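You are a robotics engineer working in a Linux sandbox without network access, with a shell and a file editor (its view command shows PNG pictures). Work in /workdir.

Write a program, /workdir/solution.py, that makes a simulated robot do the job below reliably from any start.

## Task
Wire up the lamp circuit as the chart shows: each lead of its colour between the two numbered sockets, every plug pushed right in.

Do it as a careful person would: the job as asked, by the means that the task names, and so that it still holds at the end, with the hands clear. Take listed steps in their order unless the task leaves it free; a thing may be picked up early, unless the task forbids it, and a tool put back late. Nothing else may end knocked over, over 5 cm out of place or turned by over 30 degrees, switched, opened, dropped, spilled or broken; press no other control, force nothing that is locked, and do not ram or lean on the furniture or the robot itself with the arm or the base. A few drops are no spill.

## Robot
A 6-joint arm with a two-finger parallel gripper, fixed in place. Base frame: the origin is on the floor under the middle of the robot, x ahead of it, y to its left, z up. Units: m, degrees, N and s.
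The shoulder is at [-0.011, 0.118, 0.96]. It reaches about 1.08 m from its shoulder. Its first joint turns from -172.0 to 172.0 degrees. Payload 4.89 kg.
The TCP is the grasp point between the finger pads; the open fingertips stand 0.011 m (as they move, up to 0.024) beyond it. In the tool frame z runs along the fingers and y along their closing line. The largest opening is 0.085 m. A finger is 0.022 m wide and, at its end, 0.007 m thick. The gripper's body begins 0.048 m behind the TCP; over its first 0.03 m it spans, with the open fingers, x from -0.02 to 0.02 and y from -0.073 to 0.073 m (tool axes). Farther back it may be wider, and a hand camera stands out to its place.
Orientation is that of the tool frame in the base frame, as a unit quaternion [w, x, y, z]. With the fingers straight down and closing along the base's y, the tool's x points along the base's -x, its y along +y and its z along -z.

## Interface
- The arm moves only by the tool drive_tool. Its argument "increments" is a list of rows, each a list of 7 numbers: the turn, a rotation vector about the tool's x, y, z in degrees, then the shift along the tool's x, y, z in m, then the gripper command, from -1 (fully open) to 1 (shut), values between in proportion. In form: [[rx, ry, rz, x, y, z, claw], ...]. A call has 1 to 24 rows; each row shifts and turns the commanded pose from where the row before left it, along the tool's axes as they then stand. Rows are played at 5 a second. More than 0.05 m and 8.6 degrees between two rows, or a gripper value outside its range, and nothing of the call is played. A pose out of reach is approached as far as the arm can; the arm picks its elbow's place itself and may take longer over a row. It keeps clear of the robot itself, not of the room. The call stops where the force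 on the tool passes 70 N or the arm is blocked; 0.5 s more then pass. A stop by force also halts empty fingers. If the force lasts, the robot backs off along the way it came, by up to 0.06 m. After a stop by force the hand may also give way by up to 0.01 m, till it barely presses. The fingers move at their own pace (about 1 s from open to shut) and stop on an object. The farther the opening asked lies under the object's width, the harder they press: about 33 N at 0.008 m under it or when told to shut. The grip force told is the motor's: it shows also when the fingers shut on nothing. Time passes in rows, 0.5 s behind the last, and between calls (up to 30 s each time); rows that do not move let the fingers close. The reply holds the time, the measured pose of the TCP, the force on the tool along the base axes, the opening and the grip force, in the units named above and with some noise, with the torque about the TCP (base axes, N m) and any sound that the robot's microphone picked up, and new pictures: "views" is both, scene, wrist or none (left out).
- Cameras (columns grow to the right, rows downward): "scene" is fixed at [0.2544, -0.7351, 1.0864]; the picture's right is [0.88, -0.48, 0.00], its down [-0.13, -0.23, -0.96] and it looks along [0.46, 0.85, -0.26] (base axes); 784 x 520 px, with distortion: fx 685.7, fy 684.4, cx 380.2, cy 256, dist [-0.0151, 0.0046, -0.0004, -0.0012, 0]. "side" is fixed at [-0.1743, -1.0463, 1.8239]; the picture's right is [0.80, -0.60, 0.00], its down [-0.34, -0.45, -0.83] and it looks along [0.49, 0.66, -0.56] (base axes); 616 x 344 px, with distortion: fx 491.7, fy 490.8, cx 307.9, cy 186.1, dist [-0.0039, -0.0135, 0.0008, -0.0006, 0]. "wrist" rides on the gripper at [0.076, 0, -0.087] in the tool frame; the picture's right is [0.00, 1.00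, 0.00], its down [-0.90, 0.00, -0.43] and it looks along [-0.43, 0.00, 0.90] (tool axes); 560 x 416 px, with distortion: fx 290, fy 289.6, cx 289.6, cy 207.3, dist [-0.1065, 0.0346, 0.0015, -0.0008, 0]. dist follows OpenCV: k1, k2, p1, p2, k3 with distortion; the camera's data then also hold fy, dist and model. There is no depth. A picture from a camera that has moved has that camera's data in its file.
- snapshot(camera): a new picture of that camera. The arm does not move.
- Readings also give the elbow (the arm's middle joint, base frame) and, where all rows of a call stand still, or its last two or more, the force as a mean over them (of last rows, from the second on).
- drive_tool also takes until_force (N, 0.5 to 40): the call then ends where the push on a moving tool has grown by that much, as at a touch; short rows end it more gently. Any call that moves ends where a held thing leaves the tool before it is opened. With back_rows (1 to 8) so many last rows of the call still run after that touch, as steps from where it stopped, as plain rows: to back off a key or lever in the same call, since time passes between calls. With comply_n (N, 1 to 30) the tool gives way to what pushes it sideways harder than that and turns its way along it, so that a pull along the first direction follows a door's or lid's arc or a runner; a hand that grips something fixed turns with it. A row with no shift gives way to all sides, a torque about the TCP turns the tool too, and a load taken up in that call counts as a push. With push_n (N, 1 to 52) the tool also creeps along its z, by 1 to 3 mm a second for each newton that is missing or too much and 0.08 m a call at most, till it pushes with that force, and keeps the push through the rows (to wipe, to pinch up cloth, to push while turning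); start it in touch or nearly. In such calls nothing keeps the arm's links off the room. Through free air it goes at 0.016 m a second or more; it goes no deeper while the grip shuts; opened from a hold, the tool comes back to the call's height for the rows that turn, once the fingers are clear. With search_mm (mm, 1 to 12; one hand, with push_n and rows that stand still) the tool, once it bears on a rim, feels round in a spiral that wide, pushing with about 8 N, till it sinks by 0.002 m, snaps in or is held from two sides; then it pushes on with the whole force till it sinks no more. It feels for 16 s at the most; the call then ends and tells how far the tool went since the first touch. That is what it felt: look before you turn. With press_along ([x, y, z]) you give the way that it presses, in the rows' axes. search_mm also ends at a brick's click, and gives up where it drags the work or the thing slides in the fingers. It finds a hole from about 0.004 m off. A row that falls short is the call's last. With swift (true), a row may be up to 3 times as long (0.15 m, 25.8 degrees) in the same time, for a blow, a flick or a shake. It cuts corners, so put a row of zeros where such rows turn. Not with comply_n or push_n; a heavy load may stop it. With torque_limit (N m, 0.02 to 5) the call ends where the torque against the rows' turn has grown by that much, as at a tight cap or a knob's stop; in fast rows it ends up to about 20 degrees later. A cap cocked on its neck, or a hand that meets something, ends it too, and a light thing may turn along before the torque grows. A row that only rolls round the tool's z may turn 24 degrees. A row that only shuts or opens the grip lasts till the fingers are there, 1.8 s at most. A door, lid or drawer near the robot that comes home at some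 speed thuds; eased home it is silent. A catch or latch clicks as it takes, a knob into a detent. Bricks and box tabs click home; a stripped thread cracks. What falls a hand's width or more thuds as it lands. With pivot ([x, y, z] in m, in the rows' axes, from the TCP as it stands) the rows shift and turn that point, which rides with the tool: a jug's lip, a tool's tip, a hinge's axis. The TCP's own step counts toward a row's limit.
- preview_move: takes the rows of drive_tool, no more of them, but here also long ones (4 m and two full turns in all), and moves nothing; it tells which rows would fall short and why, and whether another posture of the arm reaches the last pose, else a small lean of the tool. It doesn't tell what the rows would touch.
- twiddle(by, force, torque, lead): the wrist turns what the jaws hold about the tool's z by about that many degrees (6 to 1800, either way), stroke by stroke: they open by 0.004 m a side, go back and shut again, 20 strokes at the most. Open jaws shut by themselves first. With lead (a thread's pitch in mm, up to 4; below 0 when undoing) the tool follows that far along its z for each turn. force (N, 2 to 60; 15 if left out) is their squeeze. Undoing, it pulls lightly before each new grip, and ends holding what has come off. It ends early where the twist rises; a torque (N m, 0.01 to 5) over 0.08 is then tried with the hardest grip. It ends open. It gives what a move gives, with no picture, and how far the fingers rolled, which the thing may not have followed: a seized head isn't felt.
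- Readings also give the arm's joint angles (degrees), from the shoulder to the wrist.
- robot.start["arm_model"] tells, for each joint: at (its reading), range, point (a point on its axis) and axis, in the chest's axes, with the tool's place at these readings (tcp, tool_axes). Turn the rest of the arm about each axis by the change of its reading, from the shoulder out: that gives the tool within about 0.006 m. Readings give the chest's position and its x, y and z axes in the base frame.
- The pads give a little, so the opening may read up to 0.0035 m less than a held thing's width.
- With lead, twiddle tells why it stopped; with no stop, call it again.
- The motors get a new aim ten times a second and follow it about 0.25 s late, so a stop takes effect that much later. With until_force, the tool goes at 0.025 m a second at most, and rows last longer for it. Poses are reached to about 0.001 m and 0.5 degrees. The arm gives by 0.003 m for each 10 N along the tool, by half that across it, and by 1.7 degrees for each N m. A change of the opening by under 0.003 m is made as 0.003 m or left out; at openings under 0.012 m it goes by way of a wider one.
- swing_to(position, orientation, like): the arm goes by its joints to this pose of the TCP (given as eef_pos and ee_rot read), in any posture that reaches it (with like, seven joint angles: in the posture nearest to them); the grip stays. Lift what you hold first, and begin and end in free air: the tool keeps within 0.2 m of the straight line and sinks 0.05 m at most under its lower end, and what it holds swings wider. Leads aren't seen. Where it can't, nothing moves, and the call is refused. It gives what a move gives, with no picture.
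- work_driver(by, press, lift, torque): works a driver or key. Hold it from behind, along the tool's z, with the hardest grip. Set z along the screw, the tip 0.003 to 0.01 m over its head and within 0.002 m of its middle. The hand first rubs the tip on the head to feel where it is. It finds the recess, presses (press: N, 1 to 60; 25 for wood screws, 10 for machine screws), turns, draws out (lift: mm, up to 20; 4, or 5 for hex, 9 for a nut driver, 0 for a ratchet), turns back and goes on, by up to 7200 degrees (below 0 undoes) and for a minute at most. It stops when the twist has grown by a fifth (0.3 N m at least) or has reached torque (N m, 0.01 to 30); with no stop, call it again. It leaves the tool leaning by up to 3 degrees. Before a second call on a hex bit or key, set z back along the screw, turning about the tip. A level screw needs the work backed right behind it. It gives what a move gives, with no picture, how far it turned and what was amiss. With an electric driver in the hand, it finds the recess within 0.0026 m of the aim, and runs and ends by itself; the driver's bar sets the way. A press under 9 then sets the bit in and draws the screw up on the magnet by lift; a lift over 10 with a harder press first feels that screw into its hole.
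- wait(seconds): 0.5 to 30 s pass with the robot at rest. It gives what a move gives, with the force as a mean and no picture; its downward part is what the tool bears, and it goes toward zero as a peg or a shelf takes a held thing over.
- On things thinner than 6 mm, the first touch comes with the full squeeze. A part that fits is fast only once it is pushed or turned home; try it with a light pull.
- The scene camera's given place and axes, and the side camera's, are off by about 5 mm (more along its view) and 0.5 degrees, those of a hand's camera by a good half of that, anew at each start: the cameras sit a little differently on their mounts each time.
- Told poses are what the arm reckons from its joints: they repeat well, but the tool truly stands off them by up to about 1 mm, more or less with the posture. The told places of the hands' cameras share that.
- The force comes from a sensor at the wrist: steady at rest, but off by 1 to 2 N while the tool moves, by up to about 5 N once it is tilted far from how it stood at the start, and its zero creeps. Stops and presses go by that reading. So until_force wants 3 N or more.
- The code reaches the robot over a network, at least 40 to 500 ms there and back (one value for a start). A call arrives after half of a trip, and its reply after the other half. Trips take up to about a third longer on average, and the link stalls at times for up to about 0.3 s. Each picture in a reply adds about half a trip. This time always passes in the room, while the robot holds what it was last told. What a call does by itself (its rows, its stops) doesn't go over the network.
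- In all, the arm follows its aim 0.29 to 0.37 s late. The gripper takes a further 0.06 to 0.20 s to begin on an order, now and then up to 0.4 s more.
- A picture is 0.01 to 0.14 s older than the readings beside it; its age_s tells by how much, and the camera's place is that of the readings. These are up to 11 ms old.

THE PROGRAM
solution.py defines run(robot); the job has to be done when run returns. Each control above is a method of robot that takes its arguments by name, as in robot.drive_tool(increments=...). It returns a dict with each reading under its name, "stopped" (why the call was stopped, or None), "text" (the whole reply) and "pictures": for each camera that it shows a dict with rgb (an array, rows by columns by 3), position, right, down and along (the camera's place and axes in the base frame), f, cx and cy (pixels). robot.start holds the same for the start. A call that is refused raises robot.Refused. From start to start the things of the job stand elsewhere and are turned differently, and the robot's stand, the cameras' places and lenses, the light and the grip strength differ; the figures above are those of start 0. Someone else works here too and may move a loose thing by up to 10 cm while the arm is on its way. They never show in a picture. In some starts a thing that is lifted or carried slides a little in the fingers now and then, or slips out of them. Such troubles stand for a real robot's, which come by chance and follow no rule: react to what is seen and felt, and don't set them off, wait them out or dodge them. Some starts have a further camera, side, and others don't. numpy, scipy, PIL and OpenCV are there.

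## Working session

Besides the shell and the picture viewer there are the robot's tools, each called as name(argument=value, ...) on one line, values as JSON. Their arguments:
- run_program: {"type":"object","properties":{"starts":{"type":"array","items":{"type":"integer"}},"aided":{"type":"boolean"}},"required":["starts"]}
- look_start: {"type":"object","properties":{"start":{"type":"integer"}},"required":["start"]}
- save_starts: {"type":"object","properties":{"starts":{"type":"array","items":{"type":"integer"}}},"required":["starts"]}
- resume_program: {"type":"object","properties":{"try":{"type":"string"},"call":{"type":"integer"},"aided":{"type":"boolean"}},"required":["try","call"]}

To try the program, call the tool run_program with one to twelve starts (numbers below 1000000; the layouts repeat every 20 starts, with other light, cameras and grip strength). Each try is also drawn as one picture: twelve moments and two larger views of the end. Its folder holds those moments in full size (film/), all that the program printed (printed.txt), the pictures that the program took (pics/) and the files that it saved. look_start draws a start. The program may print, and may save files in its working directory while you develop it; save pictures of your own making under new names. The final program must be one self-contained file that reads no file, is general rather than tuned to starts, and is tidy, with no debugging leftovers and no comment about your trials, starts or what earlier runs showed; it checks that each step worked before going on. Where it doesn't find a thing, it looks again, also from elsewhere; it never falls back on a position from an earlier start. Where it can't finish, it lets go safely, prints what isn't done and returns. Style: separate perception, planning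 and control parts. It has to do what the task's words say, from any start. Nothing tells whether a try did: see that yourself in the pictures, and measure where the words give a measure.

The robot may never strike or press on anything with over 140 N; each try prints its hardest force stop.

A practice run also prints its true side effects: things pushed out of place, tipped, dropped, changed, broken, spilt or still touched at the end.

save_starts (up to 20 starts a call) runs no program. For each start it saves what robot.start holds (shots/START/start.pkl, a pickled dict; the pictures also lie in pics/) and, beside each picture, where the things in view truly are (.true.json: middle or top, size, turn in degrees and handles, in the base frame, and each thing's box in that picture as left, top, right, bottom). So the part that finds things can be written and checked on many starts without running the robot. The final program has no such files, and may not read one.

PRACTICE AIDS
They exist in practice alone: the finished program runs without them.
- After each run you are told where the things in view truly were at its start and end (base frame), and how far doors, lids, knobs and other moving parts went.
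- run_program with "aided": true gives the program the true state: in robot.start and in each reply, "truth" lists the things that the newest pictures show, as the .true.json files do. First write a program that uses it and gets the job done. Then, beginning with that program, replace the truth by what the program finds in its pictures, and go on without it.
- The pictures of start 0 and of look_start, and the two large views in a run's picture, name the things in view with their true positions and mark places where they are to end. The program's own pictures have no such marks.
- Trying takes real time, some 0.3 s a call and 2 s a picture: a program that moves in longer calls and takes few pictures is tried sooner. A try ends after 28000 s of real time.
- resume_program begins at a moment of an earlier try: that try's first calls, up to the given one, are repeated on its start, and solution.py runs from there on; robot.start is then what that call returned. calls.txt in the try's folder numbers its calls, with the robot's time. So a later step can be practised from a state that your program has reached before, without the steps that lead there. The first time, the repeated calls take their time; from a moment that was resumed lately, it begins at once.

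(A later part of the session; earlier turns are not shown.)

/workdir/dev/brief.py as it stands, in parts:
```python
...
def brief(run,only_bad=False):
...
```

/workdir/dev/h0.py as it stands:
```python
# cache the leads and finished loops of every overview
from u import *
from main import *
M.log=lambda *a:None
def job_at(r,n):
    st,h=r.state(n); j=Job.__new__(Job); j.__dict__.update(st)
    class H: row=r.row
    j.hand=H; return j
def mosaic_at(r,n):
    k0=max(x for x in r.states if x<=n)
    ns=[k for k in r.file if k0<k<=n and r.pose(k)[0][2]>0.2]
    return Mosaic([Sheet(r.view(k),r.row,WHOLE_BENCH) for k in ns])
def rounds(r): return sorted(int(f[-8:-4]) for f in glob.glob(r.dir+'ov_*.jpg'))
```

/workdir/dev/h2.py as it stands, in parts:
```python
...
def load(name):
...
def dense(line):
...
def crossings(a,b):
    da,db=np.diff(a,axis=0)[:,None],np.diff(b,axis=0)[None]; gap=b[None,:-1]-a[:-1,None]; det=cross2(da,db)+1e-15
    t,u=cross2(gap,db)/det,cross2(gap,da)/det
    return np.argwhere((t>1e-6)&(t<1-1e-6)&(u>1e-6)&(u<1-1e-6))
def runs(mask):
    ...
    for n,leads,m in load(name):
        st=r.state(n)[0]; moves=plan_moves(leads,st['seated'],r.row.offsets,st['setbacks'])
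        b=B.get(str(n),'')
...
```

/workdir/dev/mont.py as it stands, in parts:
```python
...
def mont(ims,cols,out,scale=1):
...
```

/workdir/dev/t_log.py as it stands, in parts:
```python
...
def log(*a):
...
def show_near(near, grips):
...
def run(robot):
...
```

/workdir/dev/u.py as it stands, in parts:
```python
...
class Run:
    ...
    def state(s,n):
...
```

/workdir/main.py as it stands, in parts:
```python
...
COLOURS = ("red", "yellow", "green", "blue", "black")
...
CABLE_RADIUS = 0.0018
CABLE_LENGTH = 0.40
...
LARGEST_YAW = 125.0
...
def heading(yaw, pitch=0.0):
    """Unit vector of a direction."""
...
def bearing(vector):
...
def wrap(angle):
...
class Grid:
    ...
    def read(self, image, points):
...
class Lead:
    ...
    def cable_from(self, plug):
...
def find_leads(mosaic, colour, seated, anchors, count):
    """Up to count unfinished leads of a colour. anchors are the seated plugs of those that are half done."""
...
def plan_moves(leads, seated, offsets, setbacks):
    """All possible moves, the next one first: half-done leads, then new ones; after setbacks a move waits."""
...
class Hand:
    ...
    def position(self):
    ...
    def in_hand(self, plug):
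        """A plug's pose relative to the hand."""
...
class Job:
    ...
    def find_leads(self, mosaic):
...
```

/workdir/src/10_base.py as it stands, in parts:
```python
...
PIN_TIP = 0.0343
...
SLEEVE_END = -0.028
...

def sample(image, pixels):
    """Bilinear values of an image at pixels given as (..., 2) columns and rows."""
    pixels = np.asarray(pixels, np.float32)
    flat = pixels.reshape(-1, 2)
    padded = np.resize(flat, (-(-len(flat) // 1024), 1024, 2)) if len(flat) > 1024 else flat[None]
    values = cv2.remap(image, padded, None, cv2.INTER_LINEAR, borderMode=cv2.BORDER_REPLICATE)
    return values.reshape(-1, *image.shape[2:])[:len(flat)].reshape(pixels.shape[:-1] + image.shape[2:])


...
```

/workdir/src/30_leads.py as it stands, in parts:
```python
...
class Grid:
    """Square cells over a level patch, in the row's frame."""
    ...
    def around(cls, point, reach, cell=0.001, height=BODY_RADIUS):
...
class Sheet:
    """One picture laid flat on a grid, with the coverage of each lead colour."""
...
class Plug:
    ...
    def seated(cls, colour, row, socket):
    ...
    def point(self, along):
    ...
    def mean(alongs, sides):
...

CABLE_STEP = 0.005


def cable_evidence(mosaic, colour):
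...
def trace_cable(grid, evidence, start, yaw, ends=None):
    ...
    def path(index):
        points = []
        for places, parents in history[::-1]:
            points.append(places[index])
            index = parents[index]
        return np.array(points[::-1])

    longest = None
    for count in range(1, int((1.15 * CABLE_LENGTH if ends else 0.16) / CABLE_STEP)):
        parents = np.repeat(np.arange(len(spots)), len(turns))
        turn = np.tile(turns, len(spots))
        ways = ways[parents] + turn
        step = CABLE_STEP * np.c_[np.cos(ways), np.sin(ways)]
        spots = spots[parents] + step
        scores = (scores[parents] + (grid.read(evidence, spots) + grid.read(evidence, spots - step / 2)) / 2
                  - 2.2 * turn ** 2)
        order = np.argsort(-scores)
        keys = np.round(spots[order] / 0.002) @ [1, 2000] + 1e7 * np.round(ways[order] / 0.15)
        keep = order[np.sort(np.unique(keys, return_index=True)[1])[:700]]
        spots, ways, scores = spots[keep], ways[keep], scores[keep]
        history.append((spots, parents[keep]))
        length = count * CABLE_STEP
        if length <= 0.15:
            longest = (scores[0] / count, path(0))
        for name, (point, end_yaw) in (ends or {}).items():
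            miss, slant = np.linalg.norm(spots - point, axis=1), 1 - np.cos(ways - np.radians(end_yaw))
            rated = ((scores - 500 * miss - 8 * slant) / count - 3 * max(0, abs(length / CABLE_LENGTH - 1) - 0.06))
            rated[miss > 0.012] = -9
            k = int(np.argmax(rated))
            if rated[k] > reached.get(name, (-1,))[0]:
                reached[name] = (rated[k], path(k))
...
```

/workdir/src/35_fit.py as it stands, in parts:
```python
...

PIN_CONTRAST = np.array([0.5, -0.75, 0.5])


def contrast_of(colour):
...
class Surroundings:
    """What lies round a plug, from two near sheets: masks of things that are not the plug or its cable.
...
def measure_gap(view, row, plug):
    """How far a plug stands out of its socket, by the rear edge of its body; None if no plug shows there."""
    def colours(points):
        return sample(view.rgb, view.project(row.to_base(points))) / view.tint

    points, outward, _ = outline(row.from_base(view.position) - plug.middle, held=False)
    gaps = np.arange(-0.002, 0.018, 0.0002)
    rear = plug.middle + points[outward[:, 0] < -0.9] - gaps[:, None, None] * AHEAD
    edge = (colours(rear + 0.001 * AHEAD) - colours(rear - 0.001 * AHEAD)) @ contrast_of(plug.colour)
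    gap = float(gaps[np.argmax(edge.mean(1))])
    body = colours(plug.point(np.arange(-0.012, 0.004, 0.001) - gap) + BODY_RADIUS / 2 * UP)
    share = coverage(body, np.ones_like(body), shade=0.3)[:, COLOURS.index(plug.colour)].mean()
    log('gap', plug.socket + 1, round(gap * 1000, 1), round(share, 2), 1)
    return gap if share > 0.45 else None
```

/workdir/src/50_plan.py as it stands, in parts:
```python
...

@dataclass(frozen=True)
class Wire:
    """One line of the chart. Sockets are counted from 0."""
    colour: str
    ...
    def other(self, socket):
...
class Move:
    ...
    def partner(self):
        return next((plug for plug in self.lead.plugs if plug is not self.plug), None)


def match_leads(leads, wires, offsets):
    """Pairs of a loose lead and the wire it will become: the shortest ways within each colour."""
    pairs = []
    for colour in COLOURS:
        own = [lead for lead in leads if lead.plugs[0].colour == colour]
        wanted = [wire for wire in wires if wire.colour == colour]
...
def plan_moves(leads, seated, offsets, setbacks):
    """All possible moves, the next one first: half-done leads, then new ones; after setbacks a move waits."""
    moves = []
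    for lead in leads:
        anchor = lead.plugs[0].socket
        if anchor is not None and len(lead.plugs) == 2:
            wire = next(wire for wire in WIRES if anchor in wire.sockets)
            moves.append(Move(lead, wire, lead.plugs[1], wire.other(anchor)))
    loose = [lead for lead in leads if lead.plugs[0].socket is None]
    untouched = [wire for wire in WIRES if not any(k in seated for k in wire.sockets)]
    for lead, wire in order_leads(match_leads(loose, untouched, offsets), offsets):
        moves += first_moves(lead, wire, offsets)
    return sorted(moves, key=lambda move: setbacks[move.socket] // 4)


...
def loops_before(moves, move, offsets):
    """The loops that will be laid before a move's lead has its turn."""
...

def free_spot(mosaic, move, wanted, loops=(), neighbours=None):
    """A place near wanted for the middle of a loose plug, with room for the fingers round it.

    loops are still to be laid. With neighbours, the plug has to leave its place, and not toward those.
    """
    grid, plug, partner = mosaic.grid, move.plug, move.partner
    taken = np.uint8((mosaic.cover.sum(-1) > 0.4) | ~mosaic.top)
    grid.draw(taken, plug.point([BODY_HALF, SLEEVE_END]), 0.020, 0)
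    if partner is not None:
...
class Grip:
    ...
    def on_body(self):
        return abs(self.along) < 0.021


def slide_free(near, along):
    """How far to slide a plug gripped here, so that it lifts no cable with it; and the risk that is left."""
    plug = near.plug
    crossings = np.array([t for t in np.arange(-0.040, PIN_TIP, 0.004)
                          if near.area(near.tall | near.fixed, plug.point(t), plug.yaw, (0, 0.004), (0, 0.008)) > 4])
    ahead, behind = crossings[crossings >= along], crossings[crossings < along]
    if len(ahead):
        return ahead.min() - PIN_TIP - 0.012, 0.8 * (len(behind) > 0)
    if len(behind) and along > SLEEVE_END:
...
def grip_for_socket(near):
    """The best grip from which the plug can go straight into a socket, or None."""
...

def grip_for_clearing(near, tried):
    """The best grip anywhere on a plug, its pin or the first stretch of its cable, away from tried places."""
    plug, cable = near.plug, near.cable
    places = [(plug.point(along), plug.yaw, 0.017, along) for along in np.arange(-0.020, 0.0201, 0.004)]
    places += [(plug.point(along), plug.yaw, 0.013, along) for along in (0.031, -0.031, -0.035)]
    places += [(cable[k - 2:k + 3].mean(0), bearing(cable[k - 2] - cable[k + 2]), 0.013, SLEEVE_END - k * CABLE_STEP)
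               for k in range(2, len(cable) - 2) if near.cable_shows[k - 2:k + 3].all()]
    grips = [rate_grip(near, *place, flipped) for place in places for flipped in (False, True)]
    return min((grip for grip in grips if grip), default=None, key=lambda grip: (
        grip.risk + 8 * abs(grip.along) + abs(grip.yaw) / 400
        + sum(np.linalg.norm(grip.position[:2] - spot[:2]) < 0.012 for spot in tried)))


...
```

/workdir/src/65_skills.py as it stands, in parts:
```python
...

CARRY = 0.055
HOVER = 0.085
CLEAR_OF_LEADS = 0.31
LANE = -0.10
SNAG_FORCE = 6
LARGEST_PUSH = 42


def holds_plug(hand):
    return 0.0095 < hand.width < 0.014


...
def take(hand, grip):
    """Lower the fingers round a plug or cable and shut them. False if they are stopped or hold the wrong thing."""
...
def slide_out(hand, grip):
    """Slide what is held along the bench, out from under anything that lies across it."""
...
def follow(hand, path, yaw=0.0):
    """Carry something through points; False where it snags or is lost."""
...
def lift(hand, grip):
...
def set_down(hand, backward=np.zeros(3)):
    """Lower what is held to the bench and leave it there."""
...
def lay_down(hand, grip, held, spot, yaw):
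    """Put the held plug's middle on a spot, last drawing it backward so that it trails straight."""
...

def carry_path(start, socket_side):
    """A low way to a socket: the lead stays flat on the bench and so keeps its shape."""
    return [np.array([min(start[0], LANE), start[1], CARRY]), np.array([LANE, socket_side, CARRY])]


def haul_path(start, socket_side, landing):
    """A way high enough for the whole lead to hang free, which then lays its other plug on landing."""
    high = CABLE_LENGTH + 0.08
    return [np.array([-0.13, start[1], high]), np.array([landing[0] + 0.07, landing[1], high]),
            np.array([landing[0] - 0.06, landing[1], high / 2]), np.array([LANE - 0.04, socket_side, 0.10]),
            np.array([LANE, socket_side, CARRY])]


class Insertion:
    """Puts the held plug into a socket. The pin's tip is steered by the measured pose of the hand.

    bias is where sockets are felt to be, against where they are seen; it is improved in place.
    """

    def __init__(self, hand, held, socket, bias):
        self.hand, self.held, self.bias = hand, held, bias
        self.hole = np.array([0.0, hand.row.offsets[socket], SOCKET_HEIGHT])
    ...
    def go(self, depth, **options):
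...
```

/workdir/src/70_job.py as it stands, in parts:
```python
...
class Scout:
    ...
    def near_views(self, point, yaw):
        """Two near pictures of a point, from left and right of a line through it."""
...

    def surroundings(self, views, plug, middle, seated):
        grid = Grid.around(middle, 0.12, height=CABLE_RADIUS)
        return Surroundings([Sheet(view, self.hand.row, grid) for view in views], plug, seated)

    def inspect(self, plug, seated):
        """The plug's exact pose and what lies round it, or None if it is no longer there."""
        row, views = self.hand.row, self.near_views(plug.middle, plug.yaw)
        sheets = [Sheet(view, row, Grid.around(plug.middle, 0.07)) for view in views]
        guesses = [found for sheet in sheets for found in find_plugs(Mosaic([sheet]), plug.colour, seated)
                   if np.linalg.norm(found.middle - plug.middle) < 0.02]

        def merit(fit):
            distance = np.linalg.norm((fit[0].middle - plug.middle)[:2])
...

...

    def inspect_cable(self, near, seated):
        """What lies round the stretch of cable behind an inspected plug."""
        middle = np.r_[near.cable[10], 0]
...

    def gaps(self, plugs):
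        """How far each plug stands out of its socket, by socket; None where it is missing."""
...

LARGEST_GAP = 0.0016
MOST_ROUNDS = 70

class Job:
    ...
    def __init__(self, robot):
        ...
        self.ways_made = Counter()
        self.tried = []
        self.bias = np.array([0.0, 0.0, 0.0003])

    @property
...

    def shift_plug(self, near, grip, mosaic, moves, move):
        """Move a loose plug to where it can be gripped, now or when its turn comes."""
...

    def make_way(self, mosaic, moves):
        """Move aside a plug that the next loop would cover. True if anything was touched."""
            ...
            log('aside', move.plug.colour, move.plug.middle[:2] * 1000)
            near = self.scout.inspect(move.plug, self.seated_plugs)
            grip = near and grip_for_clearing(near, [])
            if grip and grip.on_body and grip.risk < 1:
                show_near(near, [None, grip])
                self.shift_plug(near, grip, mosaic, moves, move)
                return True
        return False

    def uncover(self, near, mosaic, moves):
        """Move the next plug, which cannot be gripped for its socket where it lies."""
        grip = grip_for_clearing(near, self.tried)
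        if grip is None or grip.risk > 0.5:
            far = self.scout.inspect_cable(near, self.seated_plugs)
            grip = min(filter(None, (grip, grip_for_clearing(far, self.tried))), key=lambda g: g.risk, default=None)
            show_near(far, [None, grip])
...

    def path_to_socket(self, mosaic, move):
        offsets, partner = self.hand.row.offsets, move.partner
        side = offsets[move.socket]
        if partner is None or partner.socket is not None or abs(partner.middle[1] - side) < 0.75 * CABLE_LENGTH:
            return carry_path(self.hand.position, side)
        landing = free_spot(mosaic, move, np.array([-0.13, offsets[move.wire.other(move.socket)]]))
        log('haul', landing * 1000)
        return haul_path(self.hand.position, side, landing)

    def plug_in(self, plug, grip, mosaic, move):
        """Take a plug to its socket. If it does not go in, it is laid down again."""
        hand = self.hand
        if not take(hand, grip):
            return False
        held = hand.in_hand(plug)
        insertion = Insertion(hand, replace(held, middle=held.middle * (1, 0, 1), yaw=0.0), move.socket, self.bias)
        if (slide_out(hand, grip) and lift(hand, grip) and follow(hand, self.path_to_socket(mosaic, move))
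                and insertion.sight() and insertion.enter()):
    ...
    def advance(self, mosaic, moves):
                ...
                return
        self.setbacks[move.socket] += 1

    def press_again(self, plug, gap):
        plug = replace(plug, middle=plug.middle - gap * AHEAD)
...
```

View /workdir/v/a.png

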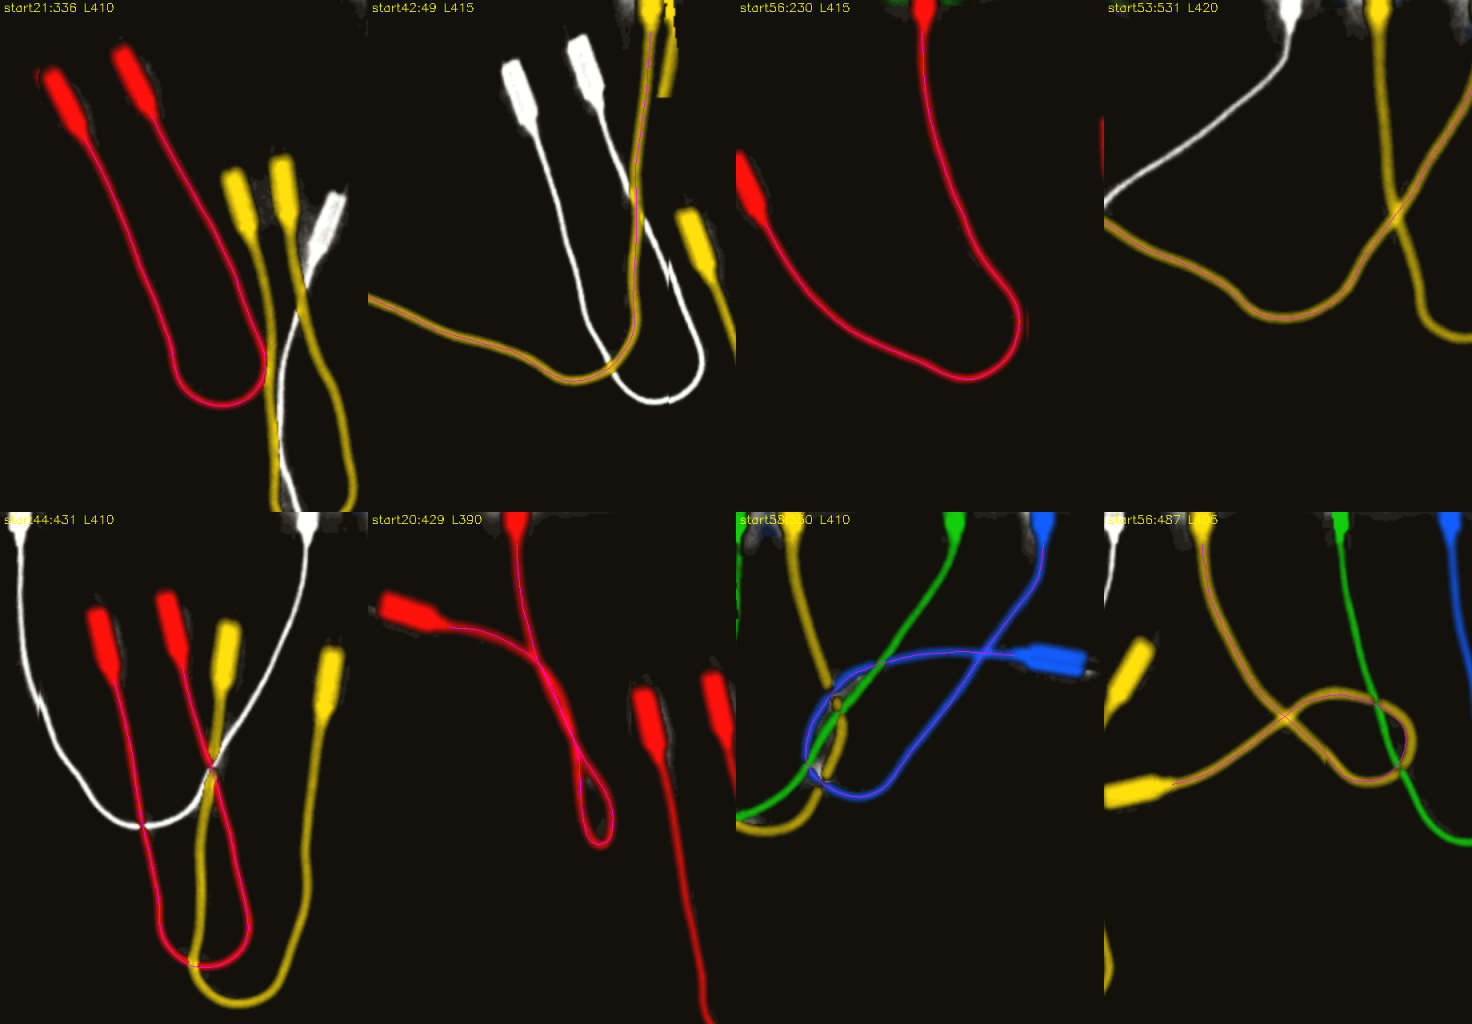

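```bash
cd /workdir/dev; sed -i 's/return np.argwhere((t>1e-6)/return np.argwhere((abs(det)>1e-8)\&(t>1e-6)/' h2.py; cat > h4.py <<'E'
from h2 import *
ims=[]
for a in sys.argv[1:]:
    name,n=a.split(':'); n=int(n); r=Run(name); m=mosaic_at(r,n); j=job_at(r,n)
    st=r.state(n)[0]; mv=plan_moves(j.find_leads(m),st['seated'],r.row.offsets,st['setbacks'])[0]
    d=dense(mv.lead.cable_from(mv.plug))[:160]; k=COLOURS.index(mv.plug.colour)
    t=np.gradient(ndimage.uniform_filter1d(d,7,axis=0,mode='nearest'),axis=0); nrm=t[:,::-1]*(1,-1); nrm/=np.linalg.norm(nrm,axis=1,keepdims=True)+1e-9
    pts=d[None]+np.arange(-12,13)[:,None,None]*0.001*nrm[None]
    im=sum(p.image*(m.source==q)[...,None] for q,p in enumerate(m.sheets))
    A=np.uint8(np.clip(m.grid.read(np.float32(im),pts)[...,::-1]*np.array([135,160,138]),0,255)); B=np.uint8(np.clip(m.grid.read(m.cover,pts)@PAL,0,255))
    o=cv2.resize(np.hstack([A,B]),None,fx=4,fy=4,interpolation=cv2.INTER_CUBIC); cv2.putText(o,a[4:],(4,14),0,0.5,(0,255,255),1); ims.append(o)
    own=m.grid.read(m.cover[...,k],pts[11:14]).max(0); print(a,'own min',own[10:].min().round(2),'at',10+own[10:].argmin(),'median',np.median(own).round(2))
mont(ims,1,'/workdir/v/a.png',1)
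E
python3 h4.py 016_start44:431 016_start57:390 016_start59:391 015_start25:401 016_start42:398 016_start51:420 016_start58:550 016_start56:487 016_start56:554 016_start57:285
```

```text
016_start44:431 own min 0.6 at 94 median 0.78
016_start57:390 own min 0.01 at 29 median 0.84
016_start59:391 own min 0.0 at 23 median 0.62
015_start25:401 own min 0.02 at 57 median 0.75
016_start42:398 own min 0.0 at 80 median 0.98
016_start51:420 own min 0.07 at 76 median 0.61
016_start58:550 own min 0.0 at 84 median 0.73
016_start56:487 own min 0.12 at 144 median 0.62
016_start56:554 own min 0.47 at 16 median 0.61
016_start57:285 own min 0.83 at 136 median 0.92
```

View /workdir/v/a.png

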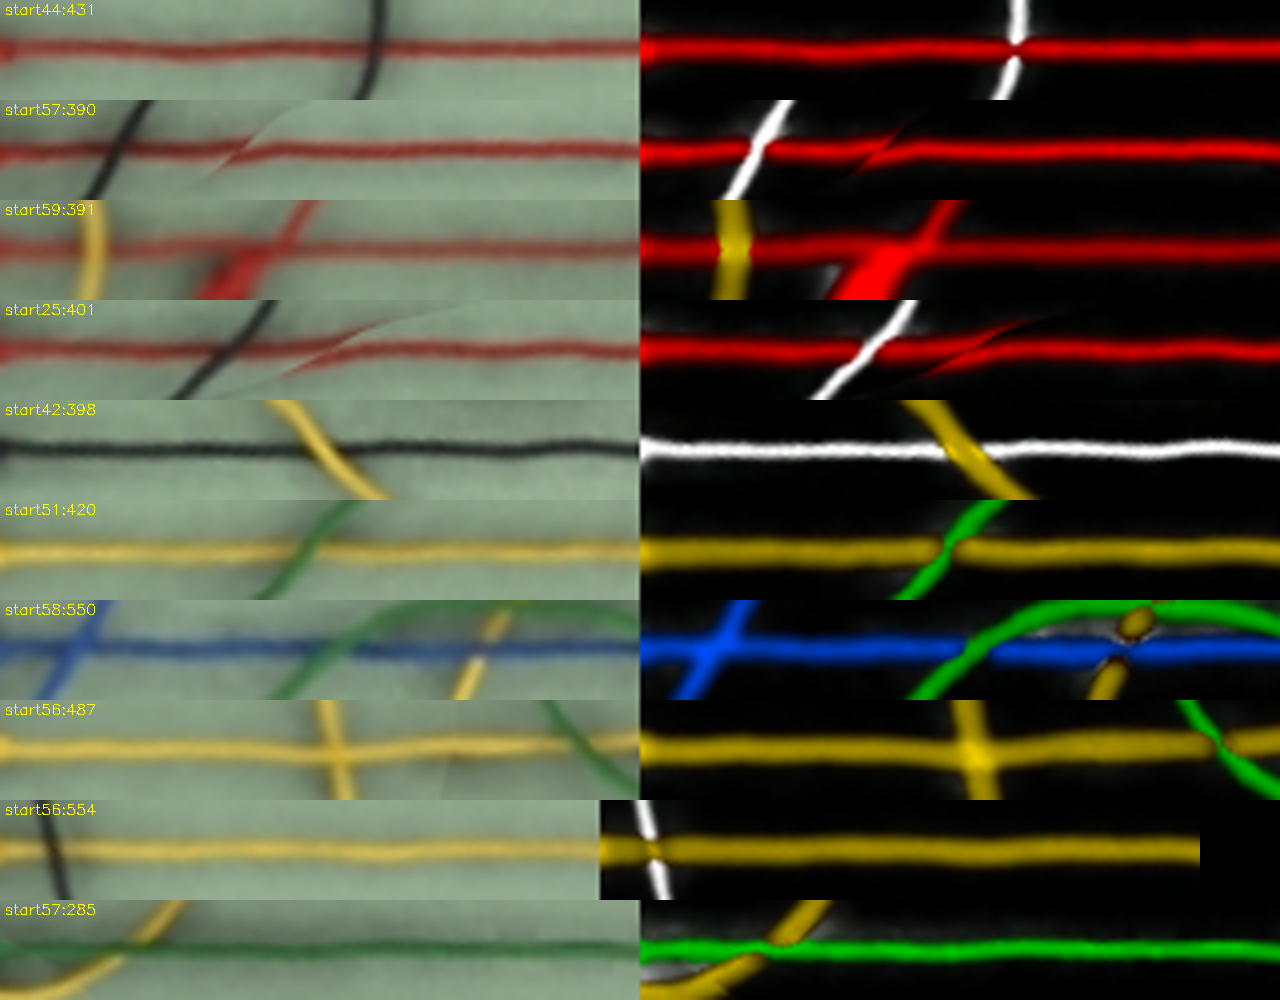

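```bash
cd /workdir; ls runs/016_start44 | grep nr_01[89]; python3 dev/ov.py 016_start44 108 191 -50 -400 4 1; cp v/a.png v/b.png; python3 dev/mont.py v/c.png 4 1 runs/016_start44/nr_019[59].jpg runs/016_start44/nr_0607.jpg runs/016_start44/nr_0633.jpg;  python3 - <<'E'
import cv2,numpy as np
a,b=cv2.imread('/workdir/v/b.png'),cv2.imread('/workdir/v/c.png')
b=cv2.copyMakeBorder(b,0,0,0,a.shape[1]-b.shape[1],0)
cv2.imwrite('/workdir/v/a.png',np.vstack([a,b]))
E
```

```text
nr_0195.jpg
nr_0199.jpg
```

View /workdir/v/a.png

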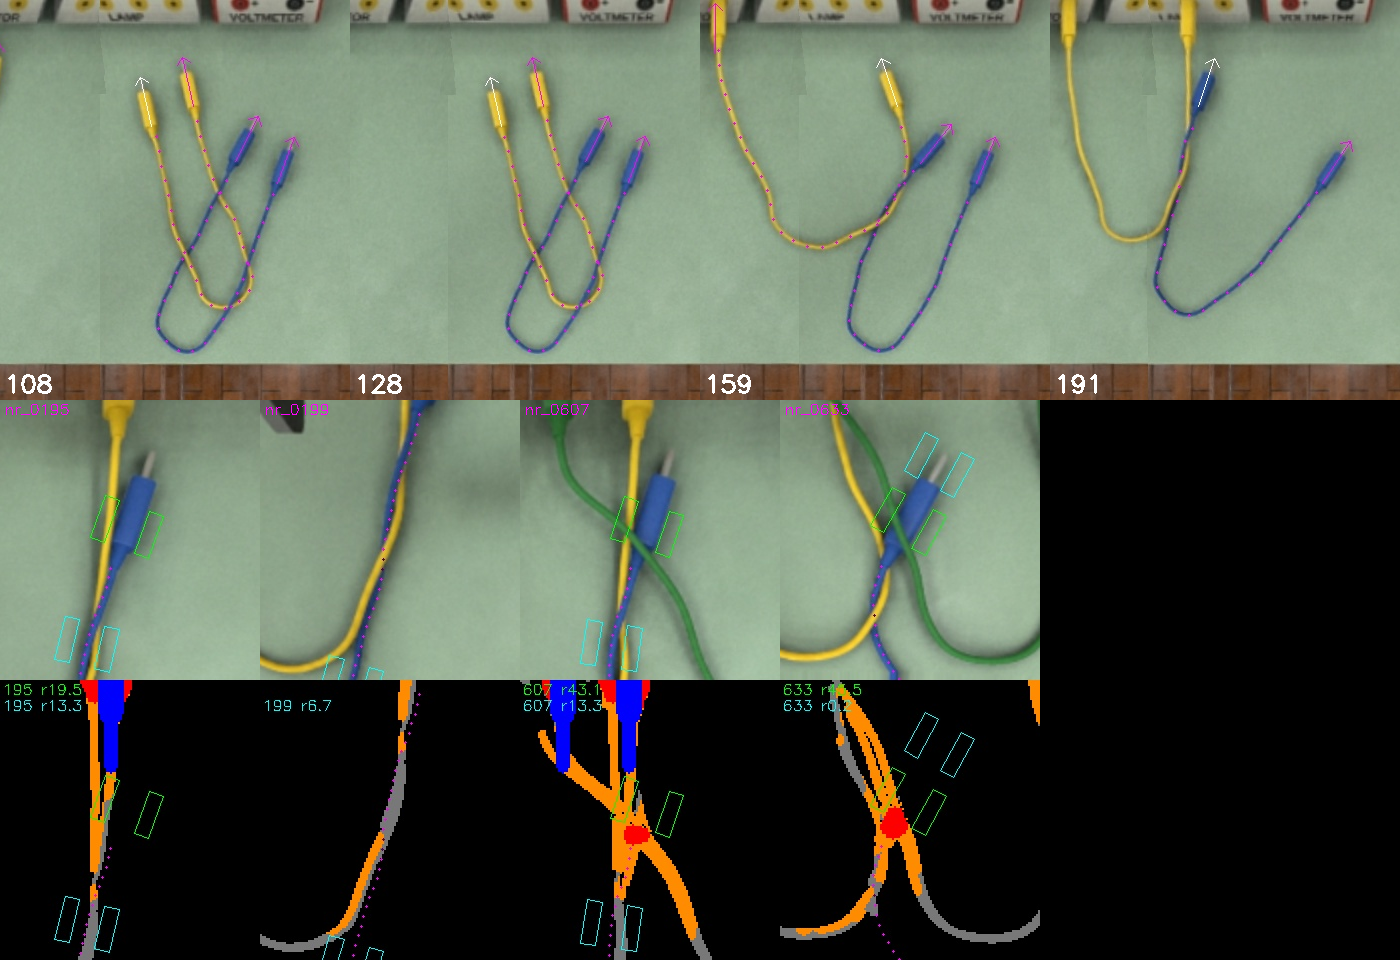

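```bash
cd /workdir; python3 - <<'E'
def sub(f,a,b,n=1):
    s=open('src/'+f).read(); assert s.count(a)>=1,(f,a); assert n==0 or s.count(a)==n,(f,a,s.count(a)); open('src/'+f,'w').write(s.replace(a,b))
sub('10_base.py','''def sample(image''','''def every_millimetre(line):
    """Evenly spaced points along a line with corners."""
    lengths = np.r_[0, np.cumsum(np.linalg.norm(np.diff(line, axis=0), axis=1))]
    return np.column_stack([np.interp(np.arange(0, lengths[-1] + 0.001, 0.001), lengths, v) for v in np.transpose(line)])


def sample(image''')
s=open('src/30_leads.py').read()
open('src/30_leads.py','w').write(s+'''

def crossings(mosaic, cable):
    """For each millimetre of a cable and each colour, whether a cable of that colour runs across it there."""
    points = every_millimetre(cable)
    normals = np.gradient(ndimage.uniform_filter1d(points, 7, axis=0, mode="nearest"), axis=0)[:, ::-1] * (1, -1)
    normals /= np.linalg.norm(normals, axis=1, keepdims=True) + 1e-9
    beside = [ndimage.maximum_filter1d(mosaic.grid.read(mosaic.cover, points + side * normals), 25, axis=0)
              for side in (0.006, -0.006)]
    return np.minimum(*beside) > 0.4
''')
sub('50_plan.py','''def free_spot(''','''def hook_on_the_way(mosaic, move, offsets, fixed_colours):
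    """Where, along the plug and its cable, it passes a fixed cable that its way to the socket crosses again.

    Carried over that cable, it would be wound round it and jam. None if there is no such place.
    """
    plug, cable = move.plug, move.lead.cable_from(move.plug)[:HOOK_STEPS]
    way = every_millimetre([plug.middle[:2], (min(plug.middle[0], LANE), plug.middle[1]), (LANE, offsets[move.socket])])
    own = np.vstack([plug.point(np.linspace(SLEEVE_END, PIN_TIP, 8))[:, :2], cable])
    way = way[:-50][np.linalg.norm(way[:-50, None] - own, axis=-1).min(1) > 0.012]
    if not len(way):
        return None
    met = (mosaic.grid.read(mosaic.cover, way) > 0.45).any(0) & np.isin(COLOURS, fixed_colours)
    places = np.nonzero(crossings(mosaic, cable)[:, met].any(1))[0]
    return SLEEVE_END - places.max() / 1000 if len(places) else None


def free_spot(''')
sub('50_plan.py','''

@dataclass(frozen=True)''','''
LANE = -0.10
HOOK_STEPS = 27


@dataclass(frozen=True)''')
sub('65_skills.py','LANE = -0.10\n','')
E
dev/build.sh dev/t_log.py; cat dev/h1a.txt; cd dev; cat > h5.py <<'E'
from h2 import *
for name in sys.argv[1:]:
    r=Run(name)
    B={l.split()[0]:l for l in subprocess.run(['python3','/workdir/dev/brief.py',name],capture_output=True,text=True).stdout.split('\n') if l.strip()}
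    for n,leads,m in load(name):
        st=r.state(n)[0]; moves=plan_moves(leads,st['seated'],r.row.offsets,st['setbacks'])
        b=B.get(str(n),'')
        if not moves: continue
        mv=moves[0]
        h=hook_on_the_way(m,mv,r.row.offsets,list(st['seated'].values()))
        if h or 'FAILED' in b: print(name[4:],b[:26],'1st' if mv.partner is None or mv.partner.socket is None else '2nd',h and round(h*1000),'|',' '.join(re.findall(r'HAUL|FAILED|CAUGHT|NOSNAP|CLEAR s\S+|ASIDE',b)))
E
python3 h5.py 015_start2{0,1,3,5,6,7,8,9} 016_start{42,44,51,53,56,57,58,59}
```

```text
016_start57 41 loop scores [0. 0. 0.] 426 MB
start20 149 yel(-187,-262,-64)>11  2nd -43 | 
start21 494 bla(-139,-31,-2)>4 r0. 1st -80 | HAUL
start23 508 yel(-72,-226,-4)>8 r0. 1st -130 | 
start25 401 red(-65,120,-13)>1 r0. 1st -93 | 
start25 432 red(-52,52,-40)>5 r0.8 2nd -50 | FAILED
start26 269 yel(-172,-6,-15)>9 r44 2nd -77 | CLEAR s-98
start26 291 yel(-215,-21,-26)>9 r0 2nd -62 | 
start26 321 yel(-106,-90,2)>11 r0. 1st -91 | 
start26 579 red(-97,102,-30)>5 r0. 1st None | FAILED
start28 432 bla(-29,-5,-26)>4 r31. 1st -117 | CLEAR s-31
start29 465 yel(-69,152,13)>6 r20. 2nd -82 | CLEAR s-108
start29 511 yel(-148,163,75)>6 z10 2nd -139 | CLEAR s31
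start29 587 yel(-132,216,77)>6 r0. 2nd -90 | 
start29 621 yel(-108,-257,6)>11 r0 2nd None | FAILED
start42 398 bla(-66,-54,18)>4 r0.0 1st -118 | 
start42 430 bla(-62,-101,-10)>7 z8 2nd -159 | CLEAR s-68
start42 452 bla(-145,-97,-12)>7 r0 2nd -134 | 
start44 431 red(-89,114,15)>1 r0.0 1st -134 | 
start51 117 red(-123,151,116)>2 z9 2nd -112 | 
start51 134 red(-79,111,125)>2 r72 2nd -83 | CLEAR s31
start51 219 red(-109,270,30)>1 r8. 2nd -115 | CLEAR s-38
start51 420 yel(-69,-216,-11)>8 r0 1st -114 | 
start53 531 yel(-92,167,42)>6 z8p- 2nd -87 | 
start57 390 red(-115,113,-17)>1 r0 1st -68 | FAILED
start58 417 yel(-151,-208,22)>8 r0 1st -81 | 
start59 158 yel(-159,-220,-47)>11  2nd -118 | 
start59 293 gre(-147,-134,38)>10 r 1st -91 | 
start59 327 red(-72,296,-6)>3 r0.0 1st -84 | 
start59 391 red(-99,-7,-58)>1 z8p5 1st -64 | FAILED CAUGHT CAUGHT CAUGHT
start59 449 red(-91,42,-36)>1 SING 1st -73 | FAILED
start59 510 red(-173,111,-170)>5 S 1st -54 | CLEAR s0
```

```bash
cd /workdir; python3 - <<'E'
def sub(f,a,b,n=1):
    s=open('src/'+f).read(); assert s.count(a)>=1,(f,a); assert n==0 or s.count(a)==n,(f,a,s.count(a)); open('src/'+f,'w').write(s.replace(a,b))
def between(f,a,b,new):
    s=open('src/'+f).read(); i=s.index(a); j=s.index(b,i) if b else len(s); open('src/'+f,'w').write(s[:i]+new+s[j:])
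# longer look along the cable
sub('30_leads.py','CABLE_STEP = 0.005\n','CABLE_STEP = 0.005\nSTUB_LENGTH = 0.18\n')
sub('30_leads.py','int((1.15 * CABLE_LENGTH if ends else 0.16) / CABLE_STEP)','int((1.15 * CABLE_LENGTH if ends else STUB_LENGTH) / CABLE_STEP) + 1')
sub('30_leads.py','if length <= 0.15:','if length <= STUB_LENGTH:')
# gap
sub('35_fit.py','gap = float(gaps[np.argmax(edge.mean(1))])','gap = float(gaps[np.argmax(edge.mean(1) * np.where(gaps < LARGEST_GAP, 1, 0.4))])')
sub('35_fit.py','share > 0.45','share > 0.3')
sub('70_job.py','LARGEST_GAP = 0.0016\n','')
sub('35_fit.py','PIN_CONTRAST = np.array([0.5, -0.75, 0.5])\n','PIN_CONTRAST = np.array([0.5, -0.75, 0.5])\nLARGEST_GAP = 0.0016\n')
# planning
between('50_plan.py','def hook_on_the_way','def free_spot','''def hook_on_the_way(mosaic, move, offsets, fixed_colours):
    """Where, along a plug's cable, it crosses a fixed cable that the way to its socket crosses again; or None.

    Carried over a cable that it lies under, a lead is wound round it, and jams or curls up.
    """
    plug, cable = move.plug, move.lead.cable_from(move.plug)
    stub = cable[:int(HOOK_REACH / CABLE_STEP)]
    way = every_millimetre([plug.middle[:2], *(p[:2] for p in carry_path(plug.middle, offsets[move.socket]))])[:-50]
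    if not len(way):
        return None
    own = np.vstack([plug.point(np.linspace(SLEEVE_END, PIN_TIP, 8))[:, :2], stub])
    apart = np.linalg.norm(way[:, None] - own, axis=-1).min(1) > 0.012
    met = (mosaic.grid.read(mosaic.cover, way)[apart] > 0.45).any(0)
    met[COLOURS.index(plug.colour)] |= (np.linalg.norm(way[:, None] - cable[len(stub) + 8:], axis=-1) < 0.003).any()
    places = np.nonzero(crossings(mosaic, stub)[:, met & np.isin(COLOURS, fixed_colours)].any(1))[0]
    return SLEEVE_END - places.max() / 1000 if len(places) else None


''')
sub('50_plan.py','''LANE = -0.10
HOOK_STEPS = 27
''','''HOOK_REACH = 0.135
''')
s=open('src/65_skills.py').read(); i=s.index('def carry_path'); j=s.index('class Insertion'); paths=s[i:j]; open('src/65_skills.py','w').write(s[:i]+s[j:])
sub('65_skills.py','CARRY = 0.055\n','')
paths=paths.replace('high = CABLE_LENGTH + 0.08','high = CABLE_LENGTH + 0.10')
open('src/55_ways.py','w').write('''

# ======================================================================== planning: ways

CARRY = 0.055
LANE = -0.10


'''+paths+'''def trail_path(start, grip, spot, partner):
    """A way for a held cable: up till its plug hangs free, then down and back, so that the plug lies on spot.

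    Gives the points and the yaw that the plug will have. A seated partner limits how far the cable can go.
    """
    length = -grip.along
    anchor, slack = start, np.inf
    if partner is not None and partner.socket is not None:
        anchor, slack = partner.point(SLEEVE_END) + (0, 0, 0.02), CABLE_LENGTH - length - 0.015

    def end(yaw):
        return np.r_[spot, CARRY] - length * heading(yaw)

    def overreach(point):
        return max(np.linalg.norm(point - anchor) - slack, 0)

    yaw = min(range(-80, 81, 10), key=lambda y: overreach(end(y)) + max(-0.32 - end(y)[0], 0) + abs(y) / 5000)
    high = length + 0.07
    points = np.array([np.r_[(start - 0.03 * heading(grip.way))[:2], high], np.r_[spot, high], end(yaw)])
    return [p + (anchor - p) * overreach(p) / np.linalg.norm(p - anchor) for p in points], yaw
''')
sub('50_plan.py','''        return abs(self.along) < 0.021

''','''        return abs(self.along) < 0.021

    @property
    def far_behind(self):
        return self.along < -0.045

    def facing(self, way):
        """The hand's yaw at which the held lead points that way, or as nearly as the wrist allows."""
        return float(np.clip(self.yaw + wrap(way - self.way), -LARGEST_YAW, LARGEST_YAW))

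''')
sub('50_plan.py','''def grip_for_clearing(near, tried):
    """The best grip anywhere on a plug, its pin or the first stretch of its cable, away from tried places."""''',
'''def grip_for_clearing(near, tried, behind=PIN_TIP):
    """The best grip on a plug, its pin or the first stretch of its cable; behind a place, away from tried ones."""''')
sub('50_plan.py','for place in places for flipped in (False, True)]','for place in places if place[3] < behind for flipped in (False, True)]')
sub('50_plan.py','''        + sum(np.linalg.norm(grip.position[:2] - spot[:2]) < 0.012 for spot in tried)))
''','''        + grip.repeats(tried) * (1 + grip.risk)))
''')
sub('50_plan.py','''    def facing(self''','''    def repeats(self, tried):
        return sum(np.linalg.norm(self.position[:2] - grip.position[:2]) < 0.012 for grip in tried)

    def facing(self''')
# skills
sub('65_skills.py','0.0095 < hand.width < 0.014','0.0095 < hand.width < 0.015')
sub('65_skills.py','''class Insertion''','''def trail(hand, grip, spot, partner):
    """Draw a plug out by its cable and lay it on top of everything. True if all of that was done."""
    (up, *rest), yaw = trail_path(hand.position, grip, spot, partner)
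    done = follow(hand, [up], grip.yaw) and follow(hand, rest, grip.facing(yaw))
    set_down(hand)
    return done


class Insertion''')
# scout
between('70_job.py','    def surroundings','    def inspect(','''    def surroundings(self, views, plug, middle, seated):
        grid = Grid.around(middle, 0.15, height=CABLE_RADIUS)
        return Surroundings([Sheet(view, self.hand.row, grid) for view in views], plug, seated)

''')
between('70_job.py','    def inspect_cable','    def gaps','''    def inspect_cable(self, plug, cable, seated):
        """What lies round the stretch of cable behind an inspected plug."""
        middle = np.r_[cable[16], 0]
        return self.surroundings(self.near_views(middle, bearing(cable[10] - cable[22])), plug, middle, seated)

''')
# job
between('70_job.py','    def shift_plug','    def make_way','''    def shift_plug(self, plug, grip, mosaic, moves, move):
        """Move a loose plug to where it can be gripped, now or when its turn comes."""
        hand, offsets = self.hand, self.hand.row.offsets
        log('clear', grip)
        self.tried.append(grip)
        if not take(hand, grip):
            return
        held = hand.in_hand(plug)
        if not slide_out(hand, grip) or grip.slide > 0:
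            set_down(hand)
            return
        wanted = np.array([-0.12, plug.middle[1]]) if grip.far_behind else plug.point(grip.slide)
        leeway = 0.08 if grip.far_behind else 0.02
        wanted[1] += np.clip(offsets[move.socket] - wanted[1], -leeway, leeway)
        neighbours = [other.plug for other in moves if other.plug is not move.plug and not grip.far_behind]
        spot = free_spot(mosaic, move, wanted, loops_before(moves, move, offsets), neighbours)
        log('spot', spot * 1000)
        if grip.far_behind:
            if trail(hand, grip, spot, move.partner):
                self.on_top.add(move.socket)
        elif lift(hand, grip):
            lay_down(hand, grip, held, spot, np.clip(plug.yaw, -25, 25))
        else:
            set_down(hand)

''')
sub('70_job.py','self.shift_plug(near, grip, mosaic, moves, move)','self.shift_plug(near.plug, grip, mosaic, moves, move)')
between('70_job.py','    def uncover','    def path_to_socket','''    def cable_grip(self, plug, move, behind=PIN_TIP):
        far = self.scout.inspect_cable(plug, move.lead.cable_from(move.plug), self.seated_plugs)
        grip = grip_for_clearing(far, self.tried, behind)
        show_near(far, [None, grip])
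        return grip

    def unhook(self, plug, mosaic, moves):
        """Draw the next plug out from under a cable that it would be wound round. True if that was tried."""
        move = moves[0]
        hook = hook_on_the_way(mosaic, move, self.hand.row.offsets, list(self.seated.values()))
        if hook is None or move.socket in self.on_top or len(self.tried) > 3:
            return False
        grip = self.cable_grip(plug, move, min(hook, -0.04) - 0.008)
        log('hook', round(hook * 1000))
        if grip is None or grip.risk > 1.5:
            return False
        self.shift_plug(plug, replace(grip, slide=min(grip.slide, -0.06)), mosaic, moves, move)
        return True

    def uncover(self, near, mosaic, moves):
        """Move the next plug, which cannot be gripped for its socket where it lies; or let it wait."""
        move = moves[0]
        grip = grip_for_clearing(near, self.tried)
        if grip is None or grip.risk > 0.5 or grip.repeats(self.tried):
            grip = min(filter(None, (grip, self.cable_grip(near.plug, move))), default=None,
                       key=lambda grip: grip.risk + grip.repeats(self.tried))
        if grip and grip.risk < 2 + self.setbacks[move.socket]:
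            self.shift_plug(near.plug, grip, mosaic, moves, move)
        else:
            log('postpone', grip)
            self.setbacks[move.socket] += PATIENCE - 1

''')
between('70_job.py','    def path_to_socket','    def plug_in','''    def path_to_socket(self, mosaic, move):
        offsets = self.hand.row.offsets
        if not move.needs_haul(offsets):
            return carry_path(self.hand.position, offsets[move.socket])
        landing = free_spot(mosaic, move, np.array([-0.13, offsets[move.wire.other(move.socket)]]))
        log('haul', landing * 1000)
        return haul_path(self.hand.position, offsets[move.socket], landing)

''')
sub('50_plan.py','''if plug is not self.plug), None)
''','''if plug is not self.plug), None)

    def needs_haul(self, offsets):
        """Whether the socket is so far that the other plug would be dragged through everything between."""
        partner = self.partner
        return (partner is not None and partner.socket is None
                and abs(partner.middle[1] - offsets[self.socket]) > 0.75 * CABLE_LENGTH)
''')
sub('50_plan.py','setbacks[move.socket] // 4','setbacks[move.socket] // PATIENCE')
sub('50_plan.py','HOOK_REACH = 0.135\n','HOOK_REACH = 0.135\nPATIENCE = 4\n')
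sub('70_job.py','''        hand = self.hand
        if not take(hand, grip):
            return False
        held = hand.in_hand(plug)
        insertion''','''        hand = self.hand
        if not take(hand, grip):
            self.tried.append(grip)
            return False
        held = hand.in_hand(plug)
        insertion''')
between('70_job.py','        near = self.scout.inspect(move.plug, self.seated_plugs)\n        if near:','        self.setbacks[move.socket] += 1\n\n    def press','''        near = self.scout.inspect(move.plug, self.seated_plugs)
        if near:
            if self.unhook(near.plug, mosaic, moves):
                return
            grip = grip_for_socket(near)
            show_near(near, [grip, grip_for_clearing(near, self.tried)])
            log('grip', grip)
            if grip is None or grip.risk > 1.2 + self.setbacks[move.socket] or grip.repeats(self.tried) % 3 == 2:
                self.uncover(near, mosaic, moves)
            elif self.plug_in(near.plug, grip, mosaic, move):
                self.tried = []
                self.on_top = {move.wire.other(move.socket)} if move.needs_haul(self.hand.row.offsets) else set()
                return
''')
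sub('70_job.py','        self.tried = []\n        self.bias','        self.tried = []\n        self.on_top = set()\n        self.bias')
E
sed -n '/def advance/,/def press_again/p' src/70_job.py; sed -n '/^def lay_down/,/^def trail/p' src/65_skills.py
```

```text
    def advance(self, mosaic, moves):
        """Plug in the next plug, or prepare for that."""
        if self.make_way(mosaic, moves):
            return
        move = moves[0]
        near = self.scout.inspect(move.plug, self.seated_plugs)
        if near:
            if self.unhook(near.plug, mosaic, moves):
                return
            grip = grip_for_socket(near)
            show_near(near, [grip, grip_for_clearing(near, self.tried)])
            log('grip', grip)
            if grip is None or grip.risk > 1.2 + self.setbacks[move.socket] or grip.repeats(self.tried) % 3 == 2:
                self.uncover(near, mosaic, moves)
            elif self.plug_in(near.plug, grip, mosaic, move):
                self.tried = []
                self.on_top = {move.wire.other(move.socket)} if move.needs_haul(self.hand.row.offsets) else set()
                return
        self.setbacks[move.socket] += 1

    def press_again(self, plug, gap):
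def lay_down(hand, grip, held, spot, yaw):
    """Put the held plug's middle on a spot, last drawing it backward so that it trails straight."""
    hand_yaw = float(np.clip(grip.yaw + wrap(yaw - held.yaw - grip.yaw), -LARGEST_YAW, LARGEST_YAW))
    place = np.r_[spot - (attitude(hand_yaw) @ held.middle)[:2], CARRY]
    place[0] = np.clip(place[0], -0.32, -0.08)
    ahead = (0.015 if grip.along < SLEEVE_END else 0.0) * heading(hand_yaw + held.yaw)
    follow(hand, [place + ahead], hand_yaw)
    set_down(hand, -ahead)


def trail(hand, grip, spot, partner):
```

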